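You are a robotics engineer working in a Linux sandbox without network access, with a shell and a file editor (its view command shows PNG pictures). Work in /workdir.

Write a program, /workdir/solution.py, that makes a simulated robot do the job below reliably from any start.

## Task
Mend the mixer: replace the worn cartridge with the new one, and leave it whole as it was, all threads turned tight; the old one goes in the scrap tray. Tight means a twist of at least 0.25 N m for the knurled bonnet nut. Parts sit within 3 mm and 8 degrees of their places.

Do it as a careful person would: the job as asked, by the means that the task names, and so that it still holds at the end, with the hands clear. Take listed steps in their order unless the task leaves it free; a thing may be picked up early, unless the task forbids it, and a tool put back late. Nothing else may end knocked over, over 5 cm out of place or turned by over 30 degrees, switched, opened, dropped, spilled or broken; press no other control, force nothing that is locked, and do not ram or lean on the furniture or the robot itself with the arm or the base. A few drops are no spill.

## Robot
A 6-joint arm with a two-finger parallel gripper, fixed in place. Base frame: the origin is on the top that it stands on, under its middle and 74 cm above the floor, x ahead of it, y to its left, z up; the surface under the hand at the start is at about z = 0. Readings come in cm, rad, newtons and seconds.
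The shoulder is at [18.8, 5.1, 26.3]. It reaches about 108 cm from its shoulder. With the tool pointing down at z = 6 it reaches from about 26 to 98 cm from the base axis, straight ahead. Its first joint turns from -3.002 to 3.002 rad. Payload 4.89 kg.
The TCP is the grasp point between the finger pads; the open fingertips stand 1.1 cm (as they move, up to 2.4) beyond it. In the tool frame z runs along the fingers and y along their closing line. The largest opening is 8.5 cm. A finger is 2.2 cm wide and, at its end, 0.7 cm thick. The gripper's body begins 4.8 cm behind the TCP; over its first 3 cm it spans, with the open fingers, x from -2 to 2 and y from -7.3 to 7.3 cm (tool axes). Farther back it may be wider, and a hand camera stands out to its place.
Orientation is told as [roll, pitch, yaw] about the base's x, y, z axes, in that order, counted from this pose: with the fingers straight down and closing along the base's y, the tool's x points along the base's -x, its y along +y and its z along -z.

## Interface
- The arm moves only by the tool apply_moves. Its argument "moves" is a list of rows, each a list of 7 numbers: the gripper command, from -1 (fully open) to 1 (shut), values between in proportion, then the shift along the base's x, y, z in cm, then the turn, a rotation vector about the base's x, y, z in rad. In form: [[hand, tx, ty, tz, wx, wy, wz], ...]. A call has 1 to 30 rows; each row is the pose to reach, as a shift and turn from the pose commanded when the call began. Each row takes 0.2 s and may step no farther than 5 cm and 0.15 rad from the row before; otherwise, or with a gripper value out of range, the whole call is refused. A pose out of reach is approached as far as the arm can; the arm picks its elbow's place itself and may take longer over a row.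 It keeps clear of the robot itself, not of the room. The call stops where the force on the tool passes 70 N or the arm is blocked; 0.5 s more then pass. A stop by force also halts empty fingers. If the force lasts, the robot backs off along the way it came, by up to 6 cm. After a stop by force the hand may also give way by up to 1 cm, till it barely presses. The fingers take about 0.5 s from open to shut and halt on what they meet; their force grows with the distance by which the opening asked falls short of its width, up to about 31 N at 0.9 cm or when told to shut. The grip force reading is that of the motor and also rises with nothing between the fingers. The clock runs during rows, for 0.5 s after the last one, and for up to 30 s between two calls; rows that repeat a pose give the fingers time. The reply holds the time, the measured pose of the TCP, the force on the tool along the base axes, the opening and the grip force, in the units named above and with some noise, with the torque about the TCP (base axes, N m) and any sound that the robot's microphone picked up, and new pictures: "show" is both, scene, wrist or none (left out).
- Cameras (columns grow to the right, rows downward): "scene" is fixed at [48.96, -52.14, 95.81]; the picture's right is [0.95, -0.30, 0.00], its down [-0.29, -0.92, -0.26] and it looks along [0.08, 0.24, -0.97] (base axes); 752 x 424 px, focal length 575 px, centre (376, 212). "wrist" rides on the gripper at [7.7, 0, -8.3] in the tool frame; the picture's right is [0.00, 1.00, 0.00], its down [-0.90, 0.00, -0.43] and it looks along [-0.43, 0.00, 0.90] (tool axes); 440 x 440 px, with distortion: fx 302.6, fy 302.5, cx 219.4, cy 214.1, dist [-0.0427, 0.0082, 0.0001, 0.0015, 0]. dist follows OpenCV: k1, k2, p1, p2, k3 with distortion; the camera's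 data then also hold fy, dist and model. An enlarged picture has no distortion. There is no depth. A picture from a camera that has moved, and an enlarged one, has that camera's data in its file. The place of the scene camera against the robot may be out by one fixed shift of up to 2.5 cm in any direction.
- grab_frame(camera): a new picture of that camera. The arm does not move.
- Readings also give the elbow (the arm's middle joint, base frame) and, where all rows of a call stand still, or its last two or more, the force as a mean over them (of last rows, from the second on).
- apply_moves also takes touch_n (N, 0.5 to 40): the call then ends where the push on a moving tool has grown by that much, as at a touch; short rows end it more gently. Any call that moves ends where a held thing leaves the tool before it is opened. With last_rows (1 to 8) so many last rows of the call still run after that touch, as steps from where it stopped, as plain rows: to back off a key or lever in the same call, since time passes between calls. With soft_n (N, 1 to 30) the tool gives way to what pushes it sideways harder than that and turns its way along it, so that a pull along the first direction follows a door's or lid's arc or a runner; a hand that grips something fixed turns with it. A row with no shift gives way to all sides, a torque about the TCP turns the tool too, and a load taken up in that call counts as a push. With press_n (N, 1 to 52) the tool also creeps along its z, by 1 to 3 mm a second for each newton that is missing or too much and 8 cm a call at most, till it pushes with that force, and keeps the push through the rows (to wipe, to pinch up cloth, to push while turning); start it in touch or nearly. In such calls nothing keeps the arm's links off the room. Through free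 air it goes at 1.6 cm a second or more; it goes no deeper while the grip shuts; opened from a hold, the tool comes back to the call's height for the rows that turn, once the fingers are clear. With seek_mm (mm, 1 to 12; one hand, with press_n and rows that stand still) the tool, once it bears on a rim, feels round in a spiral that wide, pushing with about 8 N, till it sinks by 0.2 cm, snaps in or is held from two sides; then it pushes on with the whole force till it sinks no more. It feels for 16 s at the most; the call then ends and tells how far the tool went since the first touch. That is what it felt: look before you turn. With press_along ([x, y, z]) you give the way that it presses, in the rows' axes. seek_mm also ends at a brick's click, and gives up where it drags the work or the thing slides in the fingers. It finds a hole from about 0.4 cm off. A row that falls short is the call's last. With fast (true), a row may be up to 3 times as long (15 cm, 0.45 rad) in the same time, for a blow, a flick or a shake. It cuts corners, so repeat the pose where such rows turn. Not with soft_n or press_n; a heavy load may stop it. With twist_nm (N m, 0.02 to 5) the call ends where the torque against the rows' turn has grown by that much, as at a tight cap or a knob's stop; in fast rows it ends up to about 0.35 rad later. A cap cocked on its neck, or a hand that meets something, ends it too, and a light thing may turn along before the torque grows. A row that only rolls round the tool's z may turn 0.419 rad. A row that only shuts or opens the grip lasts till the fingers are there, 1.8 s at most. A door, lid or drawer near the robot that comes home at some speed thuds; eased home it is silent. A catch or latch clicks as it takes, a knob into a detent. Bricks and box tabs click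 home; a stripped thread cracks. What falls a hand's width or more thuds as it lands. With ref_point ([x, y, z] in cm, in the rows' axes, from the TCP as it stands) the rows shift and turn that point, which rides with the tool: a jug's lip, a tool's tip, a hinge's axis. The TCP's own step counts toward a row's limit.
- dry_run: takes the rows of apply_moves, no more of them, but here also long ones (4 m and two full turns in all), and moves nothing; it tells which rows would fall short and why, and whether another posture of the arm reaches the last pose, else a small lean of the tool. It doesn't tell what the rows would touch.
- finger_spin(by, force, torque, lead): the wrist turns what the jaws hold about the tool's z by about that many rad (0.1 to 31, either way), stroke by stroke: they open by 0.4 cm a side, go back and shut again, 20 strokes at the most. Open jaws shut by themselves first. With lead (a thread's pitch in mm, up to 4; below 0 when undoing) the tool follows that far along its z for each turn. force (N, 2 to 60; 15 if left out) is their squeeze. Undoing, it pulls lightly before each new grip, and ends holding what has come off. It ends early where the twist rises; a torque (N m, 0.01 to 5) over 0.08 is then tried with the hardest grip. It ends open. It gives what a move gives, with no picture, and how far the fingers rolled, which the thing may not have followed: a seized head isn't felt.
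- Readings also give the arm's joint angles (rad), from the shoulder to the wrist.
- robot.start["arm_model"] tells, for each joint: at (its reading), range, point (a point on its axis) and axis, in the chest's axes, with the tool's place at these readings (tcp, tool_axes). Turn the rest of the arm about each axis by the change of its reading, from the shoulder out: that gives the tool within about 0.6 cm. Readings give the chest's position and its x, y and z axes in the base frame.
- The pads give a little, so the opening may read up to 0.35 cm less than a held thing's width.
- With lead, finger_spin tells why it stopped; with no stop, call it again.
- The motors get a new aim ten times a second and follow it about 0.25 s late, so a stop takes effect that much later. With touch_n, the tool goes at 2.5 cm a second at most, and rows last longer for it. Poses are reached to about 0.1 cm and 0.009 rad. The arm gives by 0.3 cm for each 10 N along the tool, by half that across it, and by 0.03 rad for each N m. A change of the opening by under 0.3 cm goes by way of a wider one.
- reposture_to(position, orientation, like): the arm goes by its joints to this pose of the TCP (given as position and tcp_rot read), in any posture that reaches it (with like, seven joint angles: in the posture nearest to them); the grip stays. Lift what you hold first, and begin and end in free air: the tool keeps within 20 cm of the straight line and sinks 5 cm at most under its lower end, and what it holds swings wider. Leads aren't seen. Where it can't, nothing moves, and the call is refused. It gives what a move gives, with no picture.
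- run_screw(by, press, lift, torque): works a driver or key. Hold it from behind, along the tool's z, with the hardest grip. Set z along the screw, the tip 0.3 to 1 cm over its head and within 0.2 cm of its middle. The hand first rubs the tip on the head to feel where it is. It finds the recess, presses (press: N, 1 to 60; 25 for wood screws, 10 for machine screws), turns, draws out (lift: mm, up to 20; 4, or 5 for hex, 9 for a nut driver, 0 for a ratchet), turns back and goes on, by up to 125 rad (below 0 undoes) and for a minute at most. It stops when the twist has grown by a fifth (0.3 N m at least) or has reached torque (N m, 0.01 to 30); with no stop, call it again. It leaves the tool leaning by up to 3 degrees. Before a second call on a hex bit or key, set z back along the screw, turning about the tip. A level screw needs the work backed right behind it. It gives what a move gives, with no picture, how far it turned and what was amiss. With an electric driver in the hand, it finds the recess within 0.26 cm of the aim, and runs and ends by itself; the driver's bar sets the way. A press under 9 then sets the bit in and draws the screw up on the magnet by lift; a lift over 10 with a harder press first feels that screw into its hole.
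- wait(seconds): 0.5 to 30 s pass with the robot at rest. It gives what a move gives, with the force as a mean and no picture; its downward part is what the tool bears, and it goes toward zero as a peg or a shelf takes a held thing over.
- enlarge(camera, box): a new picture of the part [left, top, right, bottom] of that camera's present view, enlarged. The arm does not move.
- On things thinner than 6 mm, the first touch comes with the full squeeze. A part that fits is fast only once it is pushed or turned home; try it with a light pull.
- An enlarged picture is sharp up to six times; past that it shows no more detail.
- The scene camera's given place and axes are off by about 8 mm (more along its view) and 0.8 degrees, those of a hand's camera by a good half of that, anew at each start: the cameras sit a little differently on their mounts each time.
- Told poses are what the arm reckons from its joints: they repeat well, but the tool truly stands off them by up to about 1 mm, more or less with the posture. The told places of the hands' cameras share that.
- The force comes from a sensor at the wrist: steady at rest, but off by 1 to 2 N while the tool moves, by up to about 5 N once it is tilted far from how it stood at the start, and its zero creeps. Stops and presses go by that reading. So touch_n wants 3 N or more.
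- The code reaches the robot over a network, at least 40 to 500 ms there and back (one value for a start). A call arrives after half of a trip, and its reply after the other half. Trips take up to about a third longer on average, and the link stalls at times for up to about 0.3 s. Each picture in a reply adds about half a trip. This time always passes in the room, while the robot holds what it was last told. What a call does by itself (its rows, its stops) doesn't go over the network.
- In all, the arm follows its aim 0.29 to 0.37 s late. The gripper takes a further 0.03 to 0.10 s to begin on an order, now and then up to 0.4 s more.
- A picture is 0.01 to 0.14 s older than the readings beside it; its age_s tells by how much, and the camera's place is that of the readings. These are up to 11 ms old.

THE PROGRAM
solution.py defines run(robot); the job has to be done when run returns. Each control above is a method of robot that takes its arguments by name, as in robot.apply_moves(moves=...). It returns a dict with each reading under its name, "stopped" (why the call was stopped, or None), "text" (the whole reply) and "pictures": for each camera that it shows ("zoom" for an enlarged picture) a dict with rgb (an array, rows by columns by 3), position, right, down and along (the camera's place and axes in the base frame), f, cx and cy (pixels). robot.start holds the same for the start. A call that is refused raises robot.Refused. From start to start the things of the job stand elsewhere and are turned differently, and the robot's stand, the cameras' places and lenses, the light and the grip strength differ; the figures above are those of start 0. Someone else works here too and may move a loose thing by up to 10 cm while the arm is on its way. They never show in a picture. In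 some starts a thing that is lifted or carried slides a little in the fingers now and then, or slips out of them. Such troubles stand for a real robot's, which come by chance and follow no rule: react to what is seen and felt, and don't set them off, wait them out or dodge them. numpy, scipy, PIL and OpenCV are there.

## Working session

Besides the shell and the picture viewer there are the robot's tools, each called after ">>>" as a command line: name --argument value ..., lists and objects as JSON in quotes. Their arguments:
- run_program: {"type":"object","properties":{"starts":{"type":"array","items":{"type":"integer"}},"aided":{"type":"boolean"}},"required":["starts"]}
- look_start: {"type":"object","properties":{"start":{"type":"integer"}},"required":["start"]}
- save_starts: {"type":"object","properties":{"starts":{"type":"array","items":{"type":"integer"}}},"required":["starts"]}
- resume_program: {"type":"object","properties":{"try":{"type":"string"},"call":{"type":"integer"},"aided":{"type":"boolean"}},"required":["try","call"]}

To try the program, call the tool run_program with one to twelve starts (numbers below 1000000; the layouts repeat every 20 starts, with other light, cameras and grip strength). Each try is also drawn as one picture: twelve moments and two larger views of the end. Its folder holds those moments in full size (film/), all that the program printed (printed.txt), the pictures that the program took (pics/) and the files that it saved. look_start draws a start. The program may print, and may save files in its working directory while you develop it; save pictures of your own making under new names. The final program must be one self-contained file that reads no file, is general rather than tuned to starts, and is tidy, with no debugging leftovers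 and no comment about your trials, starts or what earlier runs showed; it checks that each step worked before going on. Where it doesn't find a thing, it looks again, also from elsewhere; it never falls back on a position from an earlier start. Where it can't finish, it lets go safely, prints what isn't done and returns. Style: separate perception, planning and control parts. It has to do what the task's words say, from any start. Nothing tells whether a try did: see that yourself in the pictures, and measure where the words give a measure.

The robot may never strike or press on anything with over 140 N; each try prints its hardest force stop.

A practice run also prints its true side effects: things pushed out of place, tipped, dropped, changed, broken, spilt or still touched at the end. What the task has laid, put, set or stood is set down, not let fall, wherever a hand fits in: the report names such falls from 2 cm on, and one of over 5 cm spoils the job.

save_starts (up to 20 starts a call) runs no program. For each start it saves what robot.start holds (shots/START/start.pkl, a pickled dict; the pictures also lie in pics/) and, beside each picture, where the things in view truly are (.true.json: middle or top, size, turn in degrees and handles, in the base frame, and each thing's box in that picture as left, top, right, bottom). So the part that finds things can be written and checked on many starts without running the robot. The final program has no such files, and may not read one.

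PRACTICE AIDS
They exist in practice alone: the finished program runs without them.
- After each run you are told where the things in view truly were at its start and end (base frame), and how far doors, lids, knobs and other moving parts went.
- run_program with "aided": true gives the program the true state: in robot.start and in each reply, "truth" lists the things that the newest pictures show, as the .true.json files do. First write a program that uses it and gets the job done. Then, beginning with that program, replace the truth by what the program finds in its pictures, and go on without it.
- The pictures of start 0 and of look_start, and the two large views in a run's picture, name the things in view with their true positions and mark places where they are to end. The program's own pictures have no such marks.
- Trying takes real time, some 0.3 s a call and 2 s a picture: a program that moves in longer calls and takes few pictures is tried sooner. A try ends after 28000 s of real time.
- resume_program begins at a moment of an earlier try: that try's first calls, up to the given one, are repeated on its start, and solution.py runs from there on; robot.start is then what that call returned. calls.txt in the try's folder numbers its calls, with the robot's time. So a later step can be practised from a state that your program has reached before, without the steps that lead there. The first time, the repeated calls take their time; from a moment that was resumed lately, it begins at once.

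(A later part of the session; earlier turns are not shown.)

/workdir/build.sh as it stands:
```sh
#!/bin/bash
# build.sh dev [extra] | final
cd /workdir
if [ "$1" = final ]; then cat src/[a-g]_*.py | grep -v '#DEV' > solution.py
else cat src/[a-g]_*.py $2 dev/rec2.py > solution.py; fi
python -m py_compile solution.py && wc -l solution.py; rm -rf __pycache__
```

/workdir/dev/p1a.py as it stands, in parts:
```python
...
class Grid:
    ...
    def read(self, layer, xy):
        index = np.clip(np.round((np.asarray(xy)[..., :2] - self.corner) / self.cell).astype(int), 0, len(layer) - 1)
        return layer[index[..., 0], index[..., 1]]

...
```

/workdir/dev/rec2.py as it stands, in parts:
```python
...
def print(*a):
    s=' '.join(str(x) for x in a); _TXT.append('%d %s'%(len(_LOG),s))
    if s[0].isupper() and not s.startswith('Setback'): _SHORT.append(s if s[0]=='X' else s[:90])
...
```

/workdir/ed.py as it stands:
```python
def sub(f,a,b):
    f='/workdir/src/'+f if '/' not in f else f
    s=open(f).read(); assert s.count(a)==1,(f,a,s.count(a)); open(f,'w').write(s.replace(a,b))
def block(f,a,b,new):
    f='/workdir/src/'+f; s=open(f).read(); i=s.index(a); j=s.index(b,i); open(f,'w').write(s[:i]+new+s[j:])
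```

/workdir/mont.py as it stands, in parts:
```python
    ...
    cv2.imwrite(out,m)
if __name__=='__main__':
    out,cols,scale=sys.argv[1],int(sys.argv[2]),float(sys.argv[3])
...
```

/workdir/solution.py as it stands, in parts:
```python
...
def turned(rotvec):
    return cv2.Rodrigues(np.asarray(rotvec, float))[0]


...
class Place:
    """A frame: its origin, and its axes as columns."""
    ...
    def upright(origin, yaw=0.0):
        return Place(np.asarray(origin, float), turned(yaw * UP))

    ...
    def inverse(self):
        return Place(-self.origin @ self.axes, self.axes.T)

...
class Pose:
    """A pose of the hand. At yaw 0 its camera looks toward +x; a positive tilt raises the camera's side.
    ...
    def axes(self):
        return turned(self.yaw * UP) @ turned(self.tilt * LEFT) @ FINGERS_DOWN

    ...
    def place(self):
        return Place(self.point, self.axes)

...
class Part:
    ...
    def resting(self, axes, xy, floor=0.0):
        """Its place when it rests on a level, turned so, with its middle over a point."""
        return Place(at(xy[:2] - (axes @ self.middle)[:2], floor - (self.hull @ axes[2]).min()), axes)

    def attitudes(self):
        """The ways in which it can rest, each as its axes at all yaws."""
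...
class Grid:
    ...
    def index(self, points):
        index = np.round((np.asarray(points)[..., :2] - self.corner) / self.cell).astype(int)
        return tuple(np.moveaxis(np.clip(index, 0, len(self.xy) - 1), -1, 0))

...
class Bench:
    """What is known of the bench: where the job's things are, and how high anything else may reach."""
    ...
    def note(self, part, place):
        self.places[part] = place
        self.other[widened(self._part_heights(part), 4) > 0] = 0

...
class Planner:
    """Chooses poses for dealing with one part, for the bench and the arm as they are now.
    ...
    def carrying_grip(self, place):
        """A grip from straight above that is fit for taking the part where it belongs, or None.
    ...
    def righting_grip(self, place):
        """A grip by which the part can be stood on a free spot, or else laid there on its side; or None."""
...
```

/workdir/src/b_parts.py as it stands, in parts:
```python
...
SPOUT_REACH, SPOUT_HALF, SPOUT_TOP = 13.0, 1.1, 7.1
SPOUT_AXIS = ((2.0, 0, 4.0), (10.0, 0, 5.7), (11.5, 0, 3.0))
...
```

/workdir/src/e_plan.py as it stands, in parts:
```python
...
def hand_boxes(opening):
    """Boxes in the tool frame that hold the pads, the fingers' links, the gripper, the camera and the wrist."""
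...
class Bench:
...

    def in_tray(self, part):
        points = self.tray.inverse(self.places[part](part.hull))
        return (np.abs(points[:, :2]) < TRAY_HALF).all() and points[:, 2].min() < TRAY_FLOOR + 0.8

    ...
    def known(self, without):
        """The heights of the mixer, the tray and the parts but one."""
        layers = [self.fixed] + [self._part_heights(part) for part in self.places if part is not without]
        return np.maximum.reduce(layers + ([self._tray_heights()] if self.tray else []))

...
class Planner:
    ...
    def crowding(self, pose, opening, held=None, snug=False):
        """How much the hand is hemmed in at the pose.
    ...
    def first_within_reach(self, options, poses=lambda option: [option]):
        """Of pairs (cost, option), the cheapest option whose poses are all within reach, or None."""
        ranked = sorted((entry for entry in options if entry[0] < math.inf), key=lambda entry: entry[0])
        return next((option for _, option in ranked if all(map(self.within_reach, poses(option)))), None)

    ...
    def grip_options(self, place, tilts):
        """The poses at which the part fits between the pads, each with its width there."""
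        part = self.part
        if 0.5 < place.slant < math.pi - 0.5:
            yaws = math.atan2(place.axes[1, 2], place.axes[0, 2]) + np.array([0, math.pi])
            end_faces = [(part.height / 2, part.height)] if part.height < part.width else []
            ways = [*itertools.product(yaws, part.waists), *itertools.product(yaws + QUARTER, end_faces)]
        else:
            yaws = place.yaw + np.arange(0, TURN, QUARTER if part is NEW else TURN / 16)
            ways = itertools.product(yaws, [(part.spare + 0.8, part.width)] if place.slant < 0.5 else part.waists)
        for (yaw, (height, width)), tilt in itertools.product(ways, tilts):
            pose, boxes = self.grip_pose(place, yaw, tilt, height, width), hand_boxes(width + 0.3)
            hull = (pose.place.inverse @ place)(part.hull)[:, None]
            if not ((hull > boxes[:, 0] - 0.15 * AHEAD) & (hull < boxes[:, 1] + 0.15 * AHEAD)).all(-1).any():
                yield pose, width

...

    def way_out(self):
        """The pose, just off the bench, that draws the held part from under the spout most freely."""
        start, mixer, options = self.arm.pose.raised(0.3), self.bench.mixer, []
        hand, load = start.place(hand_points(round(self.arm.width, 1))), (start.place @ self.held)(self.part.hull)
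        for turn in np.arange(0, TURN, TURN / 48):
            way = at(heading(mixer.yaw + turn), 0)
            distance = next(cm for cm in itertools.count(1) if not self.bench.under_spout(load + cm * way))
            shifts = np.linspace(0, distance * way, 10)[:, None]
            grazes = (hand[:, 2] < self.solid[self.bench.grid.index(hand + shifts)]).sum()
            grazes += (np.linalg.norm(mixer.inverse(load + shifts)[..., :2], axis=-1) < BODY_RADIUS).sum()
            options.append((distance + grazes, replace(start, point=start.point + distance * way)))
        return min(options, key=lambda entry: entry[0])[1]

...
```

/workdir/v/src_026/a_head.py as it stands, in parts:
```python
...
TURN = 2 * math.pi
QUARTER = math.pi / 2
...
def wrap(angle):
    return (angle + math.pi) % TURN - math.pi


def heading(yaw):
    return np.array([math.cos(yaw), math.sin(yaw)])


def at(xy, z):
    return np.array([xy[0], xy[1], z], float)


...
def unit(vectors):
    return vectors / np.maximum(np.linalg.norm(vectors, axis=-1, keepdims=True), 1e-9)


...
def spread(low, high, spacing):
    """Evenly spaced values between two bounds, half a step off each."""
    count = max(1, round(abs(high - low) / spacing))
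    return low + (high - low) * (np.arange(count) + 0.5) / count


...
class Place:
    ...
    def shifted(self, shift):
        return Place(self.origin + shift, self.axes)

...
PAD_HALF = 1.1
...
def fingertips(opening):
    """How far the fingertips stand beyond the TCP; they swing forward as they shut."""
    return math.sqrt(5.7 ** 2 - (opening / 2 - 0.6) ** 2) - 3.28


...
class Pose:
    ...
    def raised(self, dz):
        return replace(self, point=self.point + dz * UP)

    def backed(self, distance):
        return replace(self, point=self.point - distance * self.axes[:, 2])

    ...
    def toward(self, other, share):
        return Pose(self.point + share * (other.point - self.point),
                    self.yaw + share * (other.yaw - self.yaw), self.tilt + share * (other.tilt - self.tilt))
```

```bash
cd /workdir && cat src/f_control.py; ls *.py *.sh dev; cat mkres.py dev/res.py
```

```text
# ======================================================================================
# Control
# ======================================================================================

FELL_SHORT = "it fell short"


class Arm:
    """Moves the hand to poses in the base frame, and keeps the latest readings."""

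    def __init__(self, robot):
        self.robot = robot
        self.kinematics = Kinematics(robot.start)
        self.grip = -1.0
        self.sounds = []
        self._read(robot.start)
        self._adopt_measured(0.0)

    def _read(self, reply):
        self.angles = reply["tcp_rot"]
        self.hand = Place(np.array(reply["position"], float),
                          Rotation.from_euler("xyz", self.angles).as_matrix() @ FINGERS_DOWN)
        self.joints = np.array(reply["joint angles"], float)
        self.twist, self.width = reply["moment"][2], reply["width"]
        self.stopped = reply["stopped"] or (FELL_SHORT if "out of reach" in reply["text"] else "")
        self.sounds += re.findall(r"[a-z]+", str(reply.get("heard") or ""))

    def _adopt_measured(self, yaw):
        """After a stop the robot aims at where it is; the yaw tells roughly how the wrist is wound."""
        self.aim = self.hand
        tilt = self.angles[1] if abs(self.angles[1]) > 0.02 else 0.0
        self.pose = Pose(self.hand.origin, self.angles[2], tilt).wound_near(yaw)

    def _row(self, start, end, share=1.0):
        turn = Rotation.from_matrix(end.axes @ start.axes.T).as_rotvec()
        return [float(v) for v in (self.grip, *(share * (end.origin - start.origin)), *(share * turn))]

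    def _send(self, poses, **options):
        """One call through the poses. The robot's own aim is tracked, since rows are relative to it."""
        start, end = self.pose, poses[-1]
        self._straighten(max(0.148 - math.hypot(poses[0].yaw - start.yaw, poses[0].tilt - start.tilt), 0.008))
        self._read(self.robot.apply_moves(moves=[self._row(self.aim, pose.place) for pose in poses], **options))
        way = end.point - start.point
        if not self.stopped and np.linalg.norm(end.point - self.hand.origin) > 1.0:
            self.stopped = FELL_SHORT
        if "row's line" in self.stopped and way @ way > 1e-4:
            end = start.toward(end, (self.hand.origin - start.point) @ way / (way @ way))
        elif self.stopped or "press_n" in options:
            self._adopt_measured((start.yaw + end.yaw) / 2)
            return
        self.pose, self.aim = end, end.place

    def _straighten(self, allowed):
        """Takes out a lean that a stop has left, if it is more than a move can take out as it begins."""
        lean = math.hypot(*self._row(self.aim, self.pose.place)[4:])
        if lean > allowed:
            shares = np.linspace(0, 1, math.ceil(lean / 0.1) + 1)[1:]
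            self._read(self.robot.apply_moves(moves=[self._row(self.aim, self.pose.place, share) for share in shares]))
            self.aim = self.pose.place

    def reach(self, pose):
        return self.kinematics.reach(self.joints, self.pose, pose)

    def can_roll(self, poses):
        """Whether the wrist, once at the first pose, can turn on to the last."""
        reached = self.reach(poses[0])
        low, high = self.kinematics.limits[-1]
        return reached is not None and low + 0.15 < reached[1][-1] + poses[0].yaw - poses[-1].yaw < high - 0.15

    def would_pass(self, poses):
        """Asks the robot whether it gets through the poses; it also knows where it would meet itself."""
        rows = [self._row(self.aim, pose.place) for pose in poses]
        for row, pose in zip(rows, poses):
            turn = pose.yaw - self.pose.yaw
            if abs(turn) > 2 and row[6] * turn < 0:     # the wrist takes the long way round
                row[4:] = [value * (1 - TURN / math.hypot(*row[4:])) for value in row[4:]]
        reply = self.robot.dry_run(moves=rows)
        if "every row is in reach" not in reply["text"]: print("dry", pose.point.round(1), round(pose.yaw - self.pose.yaw, 2), round(pose.tilt, 2), reply["text"])  #DEV
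        return "every row is in reach" in reply["text"]

    def glide(self, end, step=3.0, turn=0.14, rest=0, **options):
        """Goes straight to the pose, with its yaw as it is wound. Tells whether it arrived."""
        start = self.pose
        angle = math.hypot(end.yaw - start.yaw, end.tilt - start.tilt)
        count = math.ceil(max(np.linalg.norm(end.point - start.point) / step, angle / turn, 1))
        poses = [start.toward(end, (k + 1) / count) for k in range(count)] + [end] * rest
        per_call = min(30, int(3.0 / max(angle / count, 0.01)))
        for first in range(0, len(poses), per_call):
            self._send(poses[first:first + per_call], **options)
            if self.stopped:
                return False
        return True

    def roll(self, yaw):
        """Turns the empty, upright hand on the spot, at the wrist's own pace."""
        return self.glide(replace(self.pose, yaw=yaw), turn=0.38)

    def settle(self):
        """Takes out the last fraction of a millimetre between the hand, in free air, and its pose."""
        for _ in range(3):
            row = self._row(self.hand, self.pose.place, 0.7)
            if math.hypot(*row[1:3]) < 0.02 and math.hypot(*row[4:]) < 0.004:
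                return
            self._read(self.robot.apply_moves(moves=[row]))

    def seek(self, reach_mm):
        """Feels round in a spiral, pressing lightly, till what the hand holds sinks."""
        self._read(self.robot.apply_moves(moves=[[self.grip, 0, 0, 0, 0, 0, 0]] * 2, press_n=5, seek_mm=reach_mm))
        self._adopt_measured(self.pose.yaw)

    def preset(self, opening):
        """Sets the opening that the fingers take during the next move."""
        self.grip = float(np.clip(1 - 2 * opening / FULL_OPENING, -1, 1))

    def fingers(self, opening):
        self.preset(opening)
        self._send([self.pose])

    def squeeze(self, width):
        """Touches a thing of that width, then grips it with the whole force.

        Round a ring the fingers are told to shut no farther than that takes, so that they spare what is inside it.
        """
        self.fingers(width)
        self.fingers(width - 1.4 if width > 3 else 0.0)

    @property
    def empty(self):
        """Whether the fingers have shut as far as they were told."""
        return self.width < (1 - self.grip) * FULL_OPENING / 2 + 0.4

    def pause(self, seconds=0.5):
        self._read(self.robot.wait(seconds=seconds))

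    def wrist_range(self):
        """The lowest and the highest yaw that the upright hand can take on this spot."""
        low, high = self.kinematics.limits[-1]
        middle = self.pose.yaw + self.joints[-1]
        return middle - high + 0.2, middle - low - 0.2


class Eyes:
    """Takes pictures, and applies what is known of the hand's camera to them."""

    def __init__(self, robot, arm):
        self.robot, self.arm = robot, arm
        self.first = View(robot.start["pictures"]["wrist"])
        self.on_hand = arm.hand.inverse @ self.first.told
        self.mount, self.cast = np.zeros(6), None

    def _view(self, picture):
        return View(picture, self.cast).remount(self.mount).hide_fingers(self.arm.hand, self.arm.width)

    def scene(self):
        return View(self.robot.grab_frame(camera="scene")["pictures"]["scene"])

    def wide(self):
        return self._view(self.robot.grab_frame(camera="wrist")["pictures"]["wrist"])

    def close_up(self, point, radius):
        """An enlarged view of what lies within the radius of a point."""
        camera = self.arm.hand @ self.on_hand @ Place(self.mount[:3], turned(self.mount[3:]))
        local, size = camera.inverse(point), self.first.size
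        half = min(size.min() // 2, round(self.first.focal[0] * radius / local[2]))
        middle = np.clip(np.round(self.first.middle + self.first.focal * local[:2] / local[2]), half, size - half)
        box = [int(v) for v in (*(middle - half), *(middle + half))]
        return self._view(self.robot.enlarge(camera="wrist", box=box)["pictures"]["zoom"])
build.sh
ck.py
ds.py
ed.py
lg.py
mkres.py
mont.py
solution.py
t.py
tcal.py
tdim.py
te.py
te2.py
th.py
thand.py
tl.py
tm.py
tp.py
tplate.py
tr.sh
tr2.py
trest.py

dev:
aided.py
e1.py
e2.py
e3.py
e4.py
e5.py
e6.py
inj.py
p0_head.py
p1a.py
p3_control.py
rec.py
rec2.py
res.py
xlib.py
# harness for resume_program: mkres.py RUN:LINE:STEP ...  (keyed by the hand's position)
from ds import *
import sys
src('a-e'); T=[]
for a in sys.argv[1:]:
    n,i,step=a.split(':'); i=int(i); L=run(n); S=L[0]['state']; pl={}
    for key,name in (('LEVER','lever'),('DOME','dome'),('NUT','bonnet'),('WORN','worn'),('NEW','new cart')):
        t=next((truth(e,name) for e in L[i::-1] if truth(e,name)),None)
        if t:
            p=G[key]; ax=G['turned'](math.radians(t['yaw']-90)*G['UP']); pl[key]=([float(x) for x in np.array(t['centre'])-ax@p.middle],math.radians(t['yaw']-90))
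    T.append(dict(pos=L[i]['st']['position'],M=S['M'].tolist(),psi=float(S['psi']),mount=S['mount'].tolist(),pl=pl,step=int(step),st={k:v for k,v in {**L[0]['reply'],**L[i]['st']}.items() if k not in ('pictures','text','truth')})); print(n,L[i]['st']['time'],L[i]['name'])
open('dev/res.py','w').write('\n\n_RES=%r\n'%T+'''
_run1,_b0,_f0=run,Bench.__init__,Fitter.__init__
def run(robot):
    global STEPS,calibrate,mixer_guesses
    w=robot.wait(seconds=0.5); r=min(_RES,key=lambda r:np.linalg.norm(np.subtract(r['pos'],w['position'])))
    robot.start={**r['st'],**w,'pictures':robot.grab_frame(camera='wrist')['pictures']}; _LOG.clear(); robot._add('start',{},robot.start)
    STEPS=STEPS[r['step']:]; calibrate=lambda *a:(Place.upright(r['M'],r['psi']),np.array(r['mount']))
    mixer_guesses=lambda *a:[np.array(r['M'][:2])]
    def b(self,m):
        _b0(self,m)
        for k,v in r['pl'].items():
            p=globals()[k]; q=Place.upright(*v)
            if not self.on_mixer(q) or p is NEW: self.places[p]=q
    def f(self,*a):
        _f0(self,*a); self.untouched={s[1] for s in STEPS[1:-4]}
    Bench.__init__,Fitter.__init__=b,f
    _run1(robot)
''')


_RES=[{'pos': [16.36, -40.27, 18.44], 'M': [26.83120858922157, -50.934978934534776, 0.0], 'psi': -2.180354038158352, 'mount': [0.05740089909628595, -0.08370351154838185, -0.8027354268079295, -0.001730293262710751, -0.0005176675710544643, 0.0028106925458287555], 'pl': {'LEVER': ([17.8652078589653, -43.123709724499534, 0.040000000000000036], -4.2062434973063345), 'DOME': ([26.8, -51.0, 8.775], -2.181661564992912), 'NUT': ([26.8, -51.0, 8.85], -2.181661564992912), 'WORN': ([26.780300701089146, -50.98531871379954, 6.835], -2.181661564992912), 'NEW': ([22.90452022959125, -72.20238951822668, 0.0349999999999997], 0.8203047484373349)},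 'step': 0, 'st': {'stopped': None, 'time': 123.6, 'position': [16.36, -40.27, 18.44], 'tcp_rot': [0.0, -0.004, -2.194], 'force': [-0.2, -0.5, -0.4], 'moment': [0.08, -0.04, -0.01], 'width': 8.52, 'finger_force': 0.0, 'joint angles': [-1.646, 0.003, 0.0, 2.299, 2.304, 1.573, 0.548], 'elbow': [6.7, -0.19, 68.81], 'chest position': [-0.01, 0.01, 26.3], 'chest axes': [[1.0, 0.0, 0.0], [0.0, 1.0, 0.0], [0.0, 0.0, 1.0]], 'arm_model': {'at': [-0.92223, 0.1199, 0.0, 1.53467, 1.65422, 1.57045, -0.92276], 'range': [[-2.96706, 2.96706], [-1.65806, 1.95477], [0.0, 0.0], [0.03491, 2.86234], [-1.15192, 4.76475], [-2.96706, 2.96706], [-3.05433, 3.05433]], 'point': [[6.0, 0.0, 0.0], [17.0, 8.34, 0.0], [17.0, 8.34, 0.0], [9.63, -3.63, 42.2], [33.22, -34.76, 38.92], [43.34, -27.09, 38.92], [49.39, -35.05, 28.91]], 'axis': [[0.0, 0.0, 1.0], [0.797, 0.604, 0.0], [0.0, 0.0, 0.0], [0.797, 0.604, 0.0], [-0.797, -0.604, 0.0], [-0.604, 0.797, 0.0004], [0.0001, 0.0006, -1.0]], 'slides': [False, False, False, False, False, False, False], 'tcp': [49.39, -35.05, 14.71], 'tool_axes': [[-1.0, -0.0006, -0.0001], [-0.0006, 1.0, 0.0006], [0.0001, 0.0006, -1.0]]}, "joints allow a turn about the tool's z of": [2.443, -3.491]}}, {'pos': [51.94, -28.16, 18.42], 'M': [47.91580941961084, -24.115978403280344, 0.0], 'psi': -1.3962830834051811, 'mount': [-0.2157472164786189, 0.08148350978638765, -0.5948031502441735, 0.0038342513521985406, 0.0017790487154861628, 0.007222505798558005], 'pl': {'LEVER': ([31.839376858402314, -28.020548169400087, 0.040000000000000036], -1.3962634015954636), 'DOME': ([41.5, -36.7, -0.025000000000000133], -0.3490658503988659), 'NUT': ([48.0, -44.2, 0.050000000000000044], -0.19198621771937624), 'WORN': ([69.37568925512663, -38.56212691457829, 0.43500000000000005], -1.3962634015954636),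 'NEW': ([51.86212691457829, -29.124310744873373, 0.33499999999999996], 0.17453292519943295)}, 'step': 4, 'st': {'stopped': None, 'time': 395.7, 'position': [51.94, -28.16, 18.42], 'tcp_rot': [-0.003, 0.004, 3.14], 'force': [0.0, 0.6, -0.2], 'moment': [-0.11, 0.01, 0.0], 'width': 8.53, 'finger_force': 0.0, 'joint angles': [-0.803, 0.278, 0.0, 1.97, 2.246, 1.566, 2.34], 'elbow': [14.59, -7.89, 67.2], 'chest position': [0.01, -0.01, 26.3], 'chest axes': [[1.0, 0.0, 0.0], [0.0, 1.0, 0.0], [0.0, 0.0, 1.0]], 'arm_model': {'at': [-0.73618, -0.19495, 0.0, 1.8312, 1.63625, 1.57167, -0.73653], 'range': [[-2.96706, 2.96706], [-1.65806, 1.95477], [0.0, 0.0], [0.03491, 2.86234], [-1.15192, 4.76475], [-2.96706, 2.96706], [-3.05433, 3.05433]], 'point': [[6.0, 0.0, 0.0], [15.27, 10.23, 0.0], [15.27, 10.23, 0.0], [0.37, 6.05, 41.7], [29.35, -20.22, 39.14], [37.88, -10.81, 39.14], [45.29, -17.53, 29.14]], 'axis': [[0.0, 0.0, 1.0], [0.6715, 0.741, 0.0], [0.0, 0.0, 0.0], [0.6715, 0.741, 0.0], [-0.6715, -0.741, 0.0], [-0.741, 0.6715, -0.0001], [-0.0005, -0.0007, -1.0]], 'slides': [False, False, False, False, False, False, False], 'tcp': [45.28, -17.54, 14.94], 'tool_axes': [[-1.0, -0.0002, 0.0005], [-0.0002, 1.0, -0.0007], [-0.0005, -0.0007, -1.0]]}, "joints allow a turn about the tool's z of": [0.698, -5.411]}}, {'pos': [61.14, -24.73, 18.48], 'M': [55.0796300125923, -24.22596210147627, 0.0], 'psi': -1.392414048734434, 'mount': [-0.3555844827381531, -0.24114893271446544, -0.33032542521835445, 0.006441746647623999, 0.004739066223831878, -0.004865644113881926], 'pl': {'LEVER': ([38.43937685840231, -24.92054816940009, 0.040000000000000036], -1.3962634015954636), 'DOME': ([47.6, -36.7, -0.025000000000000133], -0.8726646259971648), 'NUT': ([52.0, -10.2, 0.050000000000000044], 0.5759586531581288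), 'WORN': ([59.671129320516656, -25.8547023579885, -0.9650000000000003], 0.4014257279586958), 'NEW': ([63.634576637431365, -15.761410770185622, 0.0349999999999997], -2.8623399732707004)}, 'step': 3, 'st': {'stopped': None, 'time': 511.4, 'position': [61.14, -24.73, 18.48], 'tcp_rot': [0.0, 0.002, -1.499], 'force': [-0.2, 0.3, 0.7], 'moment': [-0.02, -0.01, -0.01], 'width': 8.48, 'finger_force': 0.1, 'joint angles': [-0.646, 0.408, 0.0, 1.775, 2.183, 1.571, 0.853], 'elbow': [19.9, -9.6, 65.29], 'chest position': [0.0, 0.01, 26.3], 'chest axes': [[1.0, 0.0, 0.0], [0.0, 1.0, 0.0], [0.0, 0.0, 1.0]], 'arm_model': {'at': [-0.81804, -0.15935, 0.0, 2.0162, 1.85912, 1.57272, -0.81716], 'range': [[-2.96706, 2.96706], [-1.65806, 1.95477], [0.0, 0.0], [0.03491, 2.86234], [-1.15192, 4.76475], [-2.96706, 2.96706], [-3.05433, 3.05433]], 'point': [[6.0, 0.0, 0.0], [16.07, 9.43, 0.0], [16.07, 9.43, 0.0], [1.9, 5.4, 41.97], [27.61, -22.05, 30.91], [36.88, -13.37, 30.91], [43.72, -20.7, 20.93]], 'axis': [[0.0, 0.0, 1.0], [0.7299, 0.6836, 0.0], [0.0, 0.0, 0.0], [0.7299, 0.6836, 0.0], [-0.7299, -0.6836, 0.0], [-0.6836, 0.7298, -0.0024], [0.0002, -0.0031, -1.0]], 'slides': [False, False, False, False, False, False, False], 'tcp': [43.72, -20.74, 6.73], 'tool_axes': [[-1.0, 0.0009, -0.0002], [0.0009, 1.0, -0.0031], [0.0002, -0.0031, -1.0]]}, "joints allow a turn about the tool's z of": [2.094, -3.84]}}, {'pos': [44.52, -9.48, 33.01], 'M': [40.886659752069015, -10.06188517631192, 0.0], 'psi': -1.3939640307967924, 'mount': [0.05222144382147614, 0.46273085985902757, 0.20439826304181813, 0.0013381199375602578, 0.0014041758397255735, -0.012116890047149383], 'pl': {'LEVER': ([16.92370972449954, -19.3347921410347, 0.040000000000000036], -2.6354471705114375), 'DOME': ([40.9, -10.0, 8.775], -1.3962634015954636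), 'NUT': ([40.9, -10.0, 8.85], -1.7627825445142729), 'WORN': ([62.37568925512663, -24.36212691457829, 0.43500000000000005], -1.3962634015954636), 'NEW': ([40.87568925512663, -10.06212691457829, 6.734999999999999], -1.3962634015954636)}, 'step': 7, 'st': {'stopped': None, 'time': 757.1, 'position': [44.52, -9.48, 33.01], 'tcp_rot': [0.0, -0.003, -3.046], 'force': [-1.0, 1.4, -0.1], 'moment': [-0.23, -0.11, 0.02], 'width': 8.53, 'finger_force': 0.0, 'joint angles': [-0.585, -0.248, 0.0, 2.084, 1.834, 1.573, 2.461], 'elbow': [-2.3, 6.29, 67.5], 'chest position': [-0.0, -0.01, 26.28], 'chest axes': [[1.0, 0.0, 0.0], [0.0, 1.0, 0.0], [0.0, 0.0, 1.0]], 'arm_model': {'at': [-1.29154, -0.26843, 0.0, 1.94255, 1.67429, 1.57062, -1.29085], 'range': [[-2.96706, 2.96706], [-1.65806, 1.95477], [0.0, 0.0], [0.03491, 2.86234], [-1.15192, 4.76475], [-2.96706, 2.96706], [-3.05433, 3.05433]], 'point': [[6.0, 0.0, 0.0], [19.27, 3.8, 0.0], [19.27, 3.8, 0.0], [3.57, 11.03, 40.98], [14.31, -26.45, 36.94], [26.52, -22.95, 36.94], [29.28, -32.56, 26.94]], 'axis': [[0.0, 0.0, 1.0], [0.9613, 0.2756, 0.0], [0.0, 0.0, 0.0], [0.9613, 0.2756, 0.0], [-0.9613, -0.2756, 0.0], [-0.2756, 0.9613, -0.0002], [0.0002, -0.0002, -1.0]], 'slides': [False, False, False, False, False, False, False], 'tcp': [29.28, -32.57, 12.74], 'tool_axes': [[-1.0, 0.0008, -0.0002], [0.0008, 1.0, -0.0002], [0.0002, -0.0002, -1.0]]}, "joints allow a turn about the tool's z of": [0.524, -5.411]}}]

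_run1,_b0,_f0=run,Bench.__init__,Fitter.__init__
def run(robot):
    global STEPS,calibrate,mixer_guesses
    w=robot.wait(seconds=0.5); r=min(_RES,key=lambda r:np.linalg.norm(np.subtract(r['pos'],w['position'])))
    robot.start={**r['st'],**w,'pictures':robot.grab_frame(camera='wrist')['pictures']}; _LOG.clear(); robot._add('start',{},robot.start)
    STEPS=STEPS[r['step']:]; calibrate=lambda *a:(Place.upright(r['M'],r['psi']),np.array(r['mount']))
    mixer_guesses=lambda *a:[np.array(r['M'][:2])]
    def b(self,m):
        _b0(self,m)
        for k,v in r['pl'].items():
            p=globals()[k]; q=Place.upright(*v)
            if not self.on_mixer(q) or p is NEW: self.places[p]=q
    def f(self,*a):
        _f0(self,*a); self.untouched={s[1] for s in STEPS[1:-4]}
    Bench.__init__,Fitter.__init__=b,f
    _run1(robot)
```

```bash
cd /workdir && cat ds.py; cat dev/inj.py; cat tr.sh; nproc; ls shots | head -30
```

```text
# dataset helpers on the aided recordings
import glob,pickle,os,time
from lg import *
G={}
def src(*names):
    exec(compile(''.join(open(f).read() for f in sorted(glob.glob('src/[%s]_*.py'%names[0]))),'src','exec'),G)
    return G
def runs():
    out=[]
    for d in sorted(glob.glob('runs/01[01]*')):
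        L=load(d); c='v/cal_%s.pkl'%os.path.basename(d)
        if not os.path.exists(c):
            V=G['View']; s=V(pic([e for e in L if e['tag']=='survey'][0]))
            sc,m,y=G['find_plate'](s,G['Grid'](s.camera.origin,40,.4),np.radians(np.arange(0,180,6)))
            cast=np.median([V(pic(e)).cast for e in L if e['tag']=='survey'],0)
            r=G['calibrate']([V(pic(e)) for e in L if e['tag']=='cal'],m,y)
            pickle.dump((r[0].origin,r[0].yaw,r[1],cast),open(c,'wb'))
        out.append((d[-2:],L,*pickle.load(open(c,'rb'))))
    return out
def hand(e): return G['Place'](*tool(e))
def view(e,mount,cast=None): return G['View'](pic(e),cast).remount(mount).hide_fingers(hand(e),e['st']['width'])
def draw(v,part=None,place=None,label='',S=1,edges=False):
    im=np.clip((v.rgb[:,:,::-1]/255)**.7*255,0,255).astype(np.uint8).copy(); im[v.clear==0]=im[v.clear==0]//2+np.uint8([40,0,40])
    im=cv2.resize(im,None,fx=S,fy=S,interpolation=cv2.INTER_CUBIC)
    if edges:
        for p in v.edges.pixels:
            q=np.clip(((p+.5)*S).astype(int),0,len(im)-1); im[q[1],q[0]]=(255,255,0)
    if part is not None:
        _,px,n=G['outline'](part,place,v); ok=v.edges.nearest(px,n,max(1.3,.05*v.scale(place.origin)))[1]
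        for p,o in zip(px,ok): cv2.circle(im,tuple(int(x) for x in ((p+.5)*S-.5)*16),16,(0,255,0) if o else (0,0,255),-1,cv2.LINE_AA,4)
    cv2.putText(im,label,(4,14),0,.5,(0,255,255),1); return im
_C={}
def run(n):
    if n not in _C: _C[n]=load(glob.glob('runs/*'+n)[-1])
    return _C[n]
def case(n,i,k=-1):
    """views and the logged sighting of trace line i"""
    L=run(n); S=L[0]['state']; d=L[i-1]['dbg'][k]
    es=[e for e in L[:i] if e['name']=='enlarge'][-d['n']:]
    part=next(G[p] for p in ('LEVER','DOME','NUT','WORN','NEW') if G[p].name==d['part'])
    return part,G['Place'](d['origin'],d['axes']),[view(e,S['mount'],S['cast']) for e in es]
class FakeRobot:
    Refused=ValueError
    def __init__(s,L,i):
        s.start=dict(L[0]['reply']); s.start.update({k:v for k,v in L[i]['st'].items() if k!='pictures'})
    def dry_run(s,**k): return {'text':'every row is in reach'}
def world(n,i):
    L=run(n); S=L[0]['state']; arm=G['Arm'](FakeRobot(L,i)); b=G['Bench'](G['Place'].upright(S['M'],S['psi'])); b.other=S['other'].copy()
    return arm,b


import zlib as _zlib
_INJ=dict(rng=None,left=None,done=set(),P=0.7,parts=None,span=None)
_hold0,_send0,_init0=Hand.hold,Arm._send,Arm.__init__
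def _init(self,robot):
    _init0(self,robot); _INJ['rng']=np.random.default_rng(_zlib.crc32(robot.start['pictures']['wrist']['rgb'][::7,::7].tobytes()))
def _hold(self,part,held):
    _hold0(self,part,held); on=bool(self.bench.on_mixer(self.load)); key=(part.name,on and part is not NEW or part is WORN); r=_INJ['rng']; _INJ['left']=None; _INJ['hand']=self
    if key in _INJ['done'] or (not on and NEW not in self.bench.places): return
    _INJ['done'].add(key)
    if r.random()<_INJ['P'] and (_INJ['parts'] is None or part.name in _INJ['parts']):
        _INJ['left']=r.uniform(*_INJ['span']) if _INJ['span'] else (r.uniform(0.5,9) if on and r.random()<.5 else r.uniform(2,36))
def _send(self,poses,**o):
    if _INJ['left'] is None or _INJ['hand'].part is None: return _send0(self,poses,**o)
    p=self.pose.point
    for k,q in enumerate(poses):
        _INJ['left']-=np.linalg.norm(q.point-p); p=q.point
        if _INJ['left']<0: break
    else: return _send0(self,poses,**o)
    _INJ['left']=None; g=self.grip; n=[0]; wide=float(np.clip(1-2*(self.width+1.0)/FULL_OPENING,-1,1))
    def row(a,b,share=1.0):
        r=Arm._row(self,a,b,share); n[0]+=1
        if n[0]>k-1: r[0]=wide
        return r
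    self._row=row; _send0(self,poses[:k+2]); del self._row
    _send0(self,[self.pose]); self.stopped='the held thing left the tool'
    print('inj',_INJ['hand'].part.name,self.hand.origin.round(1),round(apart(self.hand.origin,_INJ['hand'].bench.mixer.origin),1))
Hand.hold,Arm._send,Arm.__init__=_hold,_send,_init
#!/bin/bash
for d in "$@"; do echo == $d; grep -vE ' (pull|twist|dry|spot [a-z ]*\[.* e0)' $d/trace.txt | grep -vE '^[0-9]+ (held|mixer|rest) .* c[01]\.[0-9]+ +-?$' | grep -vE ' in [a-z ]+ -?0\.[012]|mixer \[|rest .*UNSURE OFF ([4-9]|[0-9][0-9])\.' | sed 's/  */ /g; s/Setback with the //; s/out of the fingers//' | cut -c1-130 ; done
2
0
1
10
11
12
13
14
15
16
17
18
19
2
20
21
22
23
24
25
26
27
28
29
3
30
31
32
33
34
35
```

```bash
cd /workdir && cat > cov.py <<'EOF'
# geometric grip coverage near the mixer
import sys, importlib.util, numpy as np, math, multiprocessing as mp
spec=importlib.util.spec_from_file_location('S','solution.py'); S=importlib.util.module_from_spec(spec); sys.modules['S']=S; spec.loader.exec_module(S)
class Arm:
    pose=S.Pose(np.array([50,0,20.]),0.0); width=8.5
    def reach(self,p): return p,np.zeros(7)
    def can_roll(self,p): return True
S.Planner.within_reach=lambda self,p: True
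mixer=S.Place.upright([50,0,0],-1.396)
def valid(part,place):
    p=mixer.inverse(place(part.hull))
    if (np.hypot(p[:,0],p[:,1])<2.5).any(): return False
    A=np.array(S.SPOUT_AXIS,float); pts=np.vstack([np.linspace(A[0],A[1],20),np.linspace(A[1],A[2],8)])
    return np.linalg.norm(p[:,None]-pts,axis=-1).min()>1.0
def one(a):
    name,k,seed=a; part=getattr(S,name); r=np.random.default_rng(seed)
    while True:
        ax=S.turned(r.uniform(0,S.TURN)*S.UP)@part.attitudes()[k][0]
        loc=np.array([r.uniform(-9,17),r.uniform(-9,9),0])
        pl=part.resting(ax,mixer(loc),0.3 if abs(loc[0])<4.2 and abs(loc[1])<6.2 else 0)
        if valid(part,pl): break
    b=S.Bench(mixer); b.other[:]=0
    order=[S.LEVER,S.DOME,S.NUT,S.WORN]
    for q in order[:order.index(part)+1 if part in order else 4]: del b.places[q]
    b.note(part,pl); P=S.Planner(b,Arm(),part,None)
    g=P.carrying_grip(pl); kind='carry'
    if g is None: g=P.righting_grip(pl); kind='right'
    if g is None:
        kind='none'
        if hasattr(P,'nudge') and P.nudge(pl): kind='nudge'
    loc2=mixer.inverse@pl
    return kind,loc[:2].round(1),round(math.degrees(math.atan2(loc2.axes[1,2],loc2.axes[0,2]) if 0.5<pl.slant<2.5 else loc2.yaw))
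if __name__=='__main__':
    N=int(sys.argv[1])
    with mp.Pool() as pool:
        for name in sys.argv[2:] or ('NEW','WORN','NUT','DOME','LEVER'):
            for k in range(len(getattr(S,name).attitudes())):
                R=pool.map(one,[(name,k,s) for s in range(N)])
                print(name,k,{x:sum(r[0]==x for r in R) for x in ('carry','right','nudge','none')},[(*map(float,r[1]),r[2]) for r in R if r[0]=='none'][:12],flush=True)
EOF
time python cov.py 100
```

```text
NEW 0 {'carry': 83, 'right': 16, 'nudge': 0, 'none': 1} [(5.9, -2.2, 138)]
NEW 1 {'carry': 0, 'right': 90, 'nudge': 0, 'none': 10} [(6.6, 4.1, 23), (7.7, 0.9, -60), (5.9, -2.2, 48), (4.7, 4.7, -164), (6.5, 0.2, 130), (-1.0, -4.4, -31), (5.9, 0.4, -148), (9.7, -3.0, -6), (4.5, 3.2, -48), (4.8, 3.3, 166)]
WORN 0 {'carry': 93, 'right': 5, 'nudge': 0, 'none': 2} [(5.9, -2.2, 138), (4.5, -2.3, 97)]
WORN 1 {'carry': 68, 'right': 22, 'nudge': 0, 'none': 10} [(6.6, 4.1, 23), (7.7, 0.9, -60), (5.9, -2.2, 48), (4.7, 4.7, -164), (6.5, 0.2, 130), (-1.0, -4.4, -31), (5.9, 0.4, -148), (9.7, -3.0, -6), (4.5, 3.2, -48), (4.8, 3.3, 166)]
NUT 0 {'carry': 78, 'right': 18, 'nudge': 0, 'none': 4} [(5.9, -2.2, 138), (6.4, -1.9, -149), (4.5, -2.3, 97), (4.5, 3.2, 42)]
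NUT 1 {'carry': 0, 'right': 96, 'nudge': 0, 'none': 4} [(5.9, -2.2, 138), (6.4, -1.9, -149), (4.5, -2.3, 97), (4.5, 3.2, 42)]
NUT 2 {'carry': 0, 'right': 92, 'nudge': 0, 'none': 8} [(12.2, -2.8, -121), (9.7, -3.9, 134), (-2.5, 4.0, 165), (6.4, -1.9, 121), (11.1, 3.1, 125), (9.8, -3.2, 127), (4.5, 3.2, -48), (9.3, 3.4, 64)]
DOME 0 {'carry': 75, 'right': 23, 'nudge': 0, 'none': 2} [(5.9, -2.2, 138), (4.5, 3.2, 42)]
DOME 1 {'carry': 0, 'right': 98, 'nudge': 0, 'none': 2} [(5.9, -2.2, 138), (4.5, 3.2, 42)]
DOME 2 {'carry': 0, 'right': 97, 'nudge': 0, 'none': 3} [(11.1, 3.1, 125), (4.5, 3.2, -48), (9.3, 3.4, 64)]
LEVER 0 {'carry': 50, 'right': 37, 'nudge': 0, 'none': 13} [(-1.2, 5.7, 174), (-3.6, 5.9, 64), (4.0, 1.8, 126), (6.8, 3.8, 1), (14.0, 4.8, 27), (4.2, 0.3, 98), (1.4, 7.1, 145), (6.5, 0.2, -140), (5.9, 0.4, -58), (-5.7, 0.3, -131), (4.7, 4.7, 171), (5.3, -4.6, 3)]
LEVER 1 {'carry': 0, 'right': 97, 'nudge': 0, 'none': 3} [(4.2, 0.3, 98), (6.5, 0.2, -140), (10.1, 0.9, -18)]
LEVER 2 {'carry': 0, 'right': 95, 'nudge': 0, 'none': 5} [(1.4, 7.1, 55), (6.5, 0.2, 130), (5.9, 0.4, -148), (-5.7, 0.3, 139), (5.7, 0.4, -129)]
LEVER 3 {'carry': 0, 'right': 86, 'nudge': 0, 'none': 14} [(4.0, 1.8, 36), (7.7, 0.9, -60), (6.9, 4.3, 144), (5.7, 1.3, 172), (4.2, 0.3, 8), (4.7, 4.7, -164), (16.1, -3.2, 27), (5.9, 0.4, -148), (11.1, 3.1, 125), (5.7, 0.4, -129), (0.6, 5.3, 124), (9.3, 3.4, 64)]
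real	2m12.480s
user	4m12.106s
sys	0m1.699s
```

```bash
cd /workdir && cat ed.py && python - <<'EOF'
from ed import *
sub('src/e_plan.py','''            end_faces = [(part.height / 2, part.height)] if part.height < part.width else []
            ways = [*itertools.product(yaws, part.waists), *itertools.product(yaws + QUARTER, end_faces)]
''','''            end_faces = part.height / 2, part.height
            ways = [*itertools.product(yaws, part.waists), *itertools.product(yaws + QUARTER, [end_faces])]
''')
sub('src/e_plan.py','''    def in_tray(self, part):
''','''    def blocked(self, part, points):
        """Which points of the part are inside a known thing; there is room under the spout."""
        local = self.mixer.inverse(points)
        spout = spatial.cKDTree(np.vstack([np.linspace(*ends, 16) for ends in itertools.pairwise(SPOUT_AXIS)]))
        heights = np.where(self.fixed == np.float32(SPOUT_TOP), 0, self.known(without=part))
        return (spout.query(local)[0] < SPOUT_HALF) | (points[..., 2] + 0.7 < heights[self.grid.index(points)])

    def in_tray(self, part):
''')
sub('src/e_plan.py','''    def way_out(self):
''','''    def _pushes(self, place):
        """The ways to slide the part: the room that it then has, and where a fingertip begins and ends."""
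        hull, body = place(self.part.hull), place(self.part.solids[0].skin.mean(0))
        room = ndimage.distance_transform_edt(self.known < 1) * self.bench.grid.cell
        for angle, distance in itertools.product(spread(0, TURN, TURN / 24), (2.5, 4.5, 7.0)):
            way = at(heading(angle), 0)
            caught = self.bench.blocked(self.part, hull + np.linspace(0, distance * way, 8)[:, None]).sum(1)
            before, after = room[self.bench.grid.index([body, body + distance * way])]
            in_line = hull[np.abs(np.cross(hull - body, way)[:, 2]) < PAD_HALF + 0.3]
            back = at(body + ((in_line - body) @ way).min() * way, hull[:, 2].min() + 0.8)
            if caught.max() <= caught[0] + 3 and after > before + 1:
                yield after, back - 1.6 * way, back + (distance - PAD_HALF) * way

    def nudge(self, place):
        """Two poses between which the shut fingers push the part to where it has more room; or None."""
        options, boxes = [], hand_boxes(0.0)
        for (room, start, end), turn, tilt in itertools.product(self._pushes(place), range(8), (0.0, -0.5, 0.5, 0.9)):
            yaw = math.atan2(*(end - start)[1::-1]) + turn * TURN / 8
            first, last = (Pose(tip, yaw, tilt).backed(fingertips(0.0)).raised(PAD_HALF * abs(math.sin(tilt)))
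                           for tip in (start, end))
            hull = (first.place.inverse @ place)(self.part.hull)[:, None]
            if not ((hull > boxes[:, 0]) & (hull < boxes[:, 1])).all(-1).any():
                crowded = max(self.crowding(first.toward(last, share), 0.0, snug=True) for share in (0, 0.3, 0.7, 1))
                options.append((crowded - 2 * min(room, 8) + 2 * abs(tilt) + turn % 2, (first, last)))
        return self.first_within_reach(options, lambda poses: poses)

    def way_out(self):
''')
EOF
./build.sh final
python - <<'EOF'
s=open('/workdir/cov.py').read()
s=s.replace('''        if hasattr(P,'nudge') and P.nudge(pl): kind='nudge'
''','''        q=pl
        for n in range(3):
            t=time.process_time(); w=P.nudge(q); t=time.process_time()-t
            if not w: break
            q=q.shifted((w[1].point-w[0].point)*(1-0.5/np.linalg.norm(w[1].point-w[0].point)))
            ok=P.carrying_grip(q) or P.righting_grip(q)
            if os.environ.get('V'): print('   ',name,k,loc[:2].round(1),'push',(mixer.axes.T@(w[1].point-w[0].point)).round(1),'tilt',w[0].tilt,'relyaw',round(math.degrees(S.wrap(w[0].yaw-math.atan2(*(w[1].point-w[0].point)[1::-1])))),bool(ok),round(t,1))
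            if ok: kind='nudge'; break
''').replace('import sys,','import os, time, sys,')
open('/workdir/cov.py','w').write(s)
EOF
time V=1 python cov.py 100
```

```text
def sub(f,a,b):
    f='/workdir/src/'+f if '/' not in f else f
    s=open(f).read(); assert s.count(a)==1,(f,a,s.count(a)); open(f,'w').write(s.replace(a,b))
def block(f,a,b,new):
    f='/workdir/src/'+f; s=open(f).read(); i=s.index(a); j=s.index(b,i); open(f,'w').write(s[:i]+new+s[j:])
1978 solution.py
NEW 0 {'carry': 83, 'right': 16, 'nudge': 0, 'none': 1} [(5.9, -2.2, 138)]
NEW 1 {'carry': 0, 'right': 96, 'nudge': 0, 'none': 4} [(6.6, 4.1, 23), (5.9, -2.2, 48), (5.9, 0.4, -148), (4.5, 3.2, -48)]
WORN 0 {'carry': 93, 'right': 5, 'nudge': 0, 'none': 2} [(5.9, -2.2, 138), (4.5, -2.3, 97)]
WORN 1 {'carry': 86, 'right': 10, 'nudge': 0, 'none': 4} [(6.6, 4.1, 23), (5.9, -2.2, 48), (5.9, 0.4, -148), (4.5, 3.2, -48)]
NUT 0 {'carry': 78, 'right': 18, 'nudge': 0, 'none': 4} [(5.9, -2.2, 138), (6.4, -1.9, -149), (4.5, -2.3, 97), (4.5, 3.2, 42)]
NUT 1 {'carry': 0, 'right': 96, 'nudge': 0, 'none': 4} [(5.9, -2.2, 138), (6.4, -1.9, -149), (4.5, -2.3, 97), (4.5, 3.2, 42)]
NUT 2 {'carry': 0, 'right': 92, 'nudge': 6, 'none': 2} [(6.4, -1.9, 121), (4.5, 3.2, -48)]
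DOME 0 {'carry': 75, 'right': 23, 'nudge': 0, 'none': 2} [(5.9, -2.2, 138), (4.5, 3.2, 42)]
DOME 1 {'carry': 0, 'right': 98, 'nudge': 0, 'none': 2} [(5.9, -2.2, 138), (4.5, 3.2, 42)]
DOME 2 {'carry': 0, 'right': 97, 'nudge': 2, 'none': 1} [(4.5, 3.2, -48)]
LEVER 0 {'carry': 50, 'right': 37, 'nudge': 11, 'none': 2} [(6.8, 3.8, 1), (4.7, 4.7, 171)]
LEVER 1 {'carry': 0, 'right': 97, 'nudge': 3, 'none': 0} []
LEVER 2 {'carry': 0, 'right': 95, 'nudge': 3, 'none': 2} [(1.4, 7.1, 55), (5.7, 0.4, -129)]
LEVER 3 {'carry': 0, 'right': 86, 'nudge': 9, 'none': 5} [(4.0, 1.8, 36), (6.9, 4.3, 144), (4.7, 4.7, -164), (5.7, 0.4, -129), (9.3, 3.4, 64)]
    NUT 2 [12.2 -2.8] push [ 7.5 -0.3  0. ] tilt 0.9 relyaw -90 True 0.6
    NUT 2 [ 9.7 -3.9] push [-6.7 -3.5  0. ] tilt 0.9 relyaw 90 True 0.6
    NUT 2 [ 9.8 -3.2] push [7.3 1.6 0. ] tilt 0.9 relyaw -135 True 0.5
    DOME 2 [9.3 3.4] push [-7.2  2.3  0. ] tilt 0.9 relyaw -135 True 0.7
    LEVER 0 [14.   4.8] push [7.3 1.6 0. ] tilt 0.9 relyaw 90 True 0.9
    LEVER 0 [4.2 0.3] push [ 0.6 -2.9  0. ] tilt 0.9 relyaw -180 True 0.4
    LEVER 0 [1.4 7.1] push [-6.3  4.   0. ] tilt 0.9 relyaw -90 True 0.7
    LEVER 0 [5.9 0.4] push [-1.4  2.7  0. ] tilt 0.9 relyaw -180 True 0.5
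    LEVER 0 [-4.3  4.4] push [-5.5 -5.1  0. ] tilt -0.5 relyaw 90 True 1.0
    LEVER 1 [4.2 0.3] push [ 0.6 -2.9  0. ] tilt 0.9 relyaw -180 True 0.5
    LEVER 2 [-5.7  0.3] push [4.  6.3 0. ] tilt 0.5 relyaw 90 True 0.7
    LEVER 3 [4.  1.8] push [ 3.  -0.1  0. ] tilt 0.9 relyaw 90 False 0.6
    LEVER 3 [4.2 0.3] push [-0.6  2.9  0. ] tilt -0.5 relyaw 0 True 0.5
    LEVER 3 [5.9 0.4] push [ 1.4 -2.7  0. ] tilt 0.5 relyaw 135 True 0.5
    LEVER 3 [11.1  3.1] push [-2.7 -4.2  0. ] tilt 0.9 relyaw -180 False 0.6
    LEVER 3 [11.1  3.1] push [-2.2 -2.   0. ] tilt 0.9 relyaw -135 True 0.6
    LEVER 3 [0.6 5.3] push [-6.7 -3.5  0. ] tilt -0.5 relyaw 90 True 0.7
    LEVER 3 [8.7 0.3] push [-2.2 -2.   0. ] tilt 0.9 relyaw -180 True 0.4
    NUT 2 [-2.5  4. ] push [4.  6.3 0. ] tilt 0.9 relyaw 90 True 0.6
    NUT 2 [11.1  3.1] push [ 7.5 -0.3  0. ] tilt 0.9 relyaw 90 True 0.6
    NUT 2 [9.3 3.4] push [-4.8  1.5  0. ] tilt 0.9 relyaw -90 True 0.6
    DOME 2 [11.1  3.1] push [-6.3  4.   0. ] tilt 0.9 relyaw -135 True 0.7
    LEVER 0 [-1.2  5.7] push [-6.3  4.   0. ] tilt -0.5 relyaw 90 True 0.9
    LEVER 0 [-3.6  5.9] push [0.3 7.5 0. ] tilt 0.5 relyaw 90 True 0.9
    LEVER 0 [4.  1.8] push [ 1.4 -2.7  0. ] tilt -0.5 relyaw 0 True 0.5
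    LEVER 0 [6.5 0.2] push [2.2 2.  0. ] tilt 0.9 relyaw -135 True 0.4
    LEVER 0 [-5.7  0.3] push [-5.5 -5.1  0. ] tilt -0.5 relyaw 90 True 1.0
    LEVER 0 [ 5.3 -4.6] push [ 7.5 -0.3  0. ] tilt -0.5 relyaw 90 False 0.8
    LEVER 0 [ 5.3 -4.6] push [ 6.3 -4.   0. ] tilt 0.9 relyaw -90 True 0.8
    LEVER 1 [6.5 0.2] push [2.2 2.  0. ] tilt 0.9 relyaw -135 True 0.4
    LEVER 1 [10.1  0.9] push [-2.5  1.6  0. ] tilt 0.9 relyaw 135 True 0.9
    LEVER 2 [6.5 0.2] push [2.2 2.  0. ] tilt 0.9 relyaw -135 True 0.3
    LEVER 2 [5.9 0.4] push [-0.6  2.9  0. ] tilt 0.9 relyaw -180 True 0.5
    LEVER 3 [7.7 0.9] push [2.2 2.  0. ] tilt 0.9 relyaw -135 True 0.6
    LEVER 3 [5.7 1.3] push [-0.2 -5.   0. ] tilt -0.5 relyaw 0 True 0.5
    LEVER 3 [16.1 -3.2] push [-0.3 -7.5  0. ] tilt 0.9 relyaw 90 True 0.8
    LEVER 3 [ 5.1 -0.7] push [0.2 5.  0. ] tilt 0.9 relyaw -180 True 0.5
real	2m13.538s
user	4m13.787s
sys	0m1.491s
```

```bash
cd /workdir && cp src/e_plan.py v/e_plan_push.py && python - <<'EOF'
from ed import *
block('e_plan.py','    def _pushes(self, place):','    def way_out(self):','''    def _slides(self, place):
        """The ways to slide the part: the room that it then has, a point on its top, and the shift."""
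        hull, body = place(self.part.hull), place(self.part.solids[0].skin.mean(0))
        room = ndimage.distance_transform_edt(self.known < 1) * self.bench.grid.cell
        for angle, distance in itertools.product(spread(0, TURN, TURN / 16), (3.0, 6.0)):
            shift = at(distance * heading(angle), 0)
            caught = self.bench.blocked(self.part, hull + np.linspace(0, shift, 8)[:, None]).sum(1)
            before, after = room[self.bench.grid.index([body, body + shift])]
            for ahead in (0.0, 0.8, 1.6) if caught.max() <= caught[0] + 3 and after > before + 1 else ():
                spot = body + ahead * unit(shift)
                top = hull[np.linalg.norm((hull - spot)[:, :2], axis=1) < 0.8, 2]
                if len(top):
                    yield after - ahead, at(spot, top.max()), shift

    def nudge(self, place):
        """Two poses between which the shut fingers, pressed on the part, draw it to more room; or None."""
        options = []
        for (room, top, shift), yaw, tilt in itertools.product(self._slides(place), spread(0, TURN, TURN / 12),
                                                                (0.0, -0.4, 0.4, 0.8)):
            first = Pose(top, yaw, tilt).backed(fingertips(0.0)).raised(PAD_HALF * abs(math.sin(tilt)))
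            last = replace(first, point=first.point + shift)
            crowded = max(self.crowding(first.toward(last, share), 0.0, snug=True) for share in (0, 0.5, 1))
            options.append((crowded - 2 * min(room, 8) + 4 * abs(tilt), (first, last)))
        return self.first_within_reach(options, lambda poses: poses)

''')
EOF
./build.sh final; time V=1 python cov.py 100 | grep -v "True"
```

```text
1977 solution.py
NEW 0 {'carry': 83, 'right': 16, 'nudge': 1, 'none': 0} []
NEW 1 {'carry': 0, 'right': 96, 'nudge': 4, 'none': 0} []
WORN 0 {'carry': 93, 'right': 5, 'nudge': 2, 'none': 0} []
WORN 1 {'carry': 86, 'right': 10, 'nudge': 4, 'none': 0} []
NUT 0 {'carry': 78, 'right': 18, 'nudge': 4, 'none': 0} []
NUT 1 {'carry': 0, 'right': 96, 'nudge': 4, 'none': 0} []
NUT 2 {'carry': 0, 'right': 92, 'nudge': 8, 'none': 0} []
DOME 0 {'carry': 75, 'right': 23, 'nudge': 2, 'none': 0} []
DOME 1 {'carry': 0, 'right': 98, 'nudge': 2, 'none': 0} []
DOME 2 {'carry': 0, 'right': 97, 'nudge': 3, 'none': 0} []
LEVER 0 {'carry': 50, 'right': 37, 'nudge': 12, 'none': 1} [(4.0, 1.8, 126)]
LEVER 1 {'carry': 0, 'right': 97, 'nudge': 3, 'none': 0} []
LEVER 2 {'carry': 0, 'right': 95, 'nudge': 5, 'none': 0} []
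LEVER 3 {'carry': 0, 'right': 86, 'nudge': 14, 'none': 0} []
real	2m13.170s
user	4m13.800s
sys	0m1.656s
```

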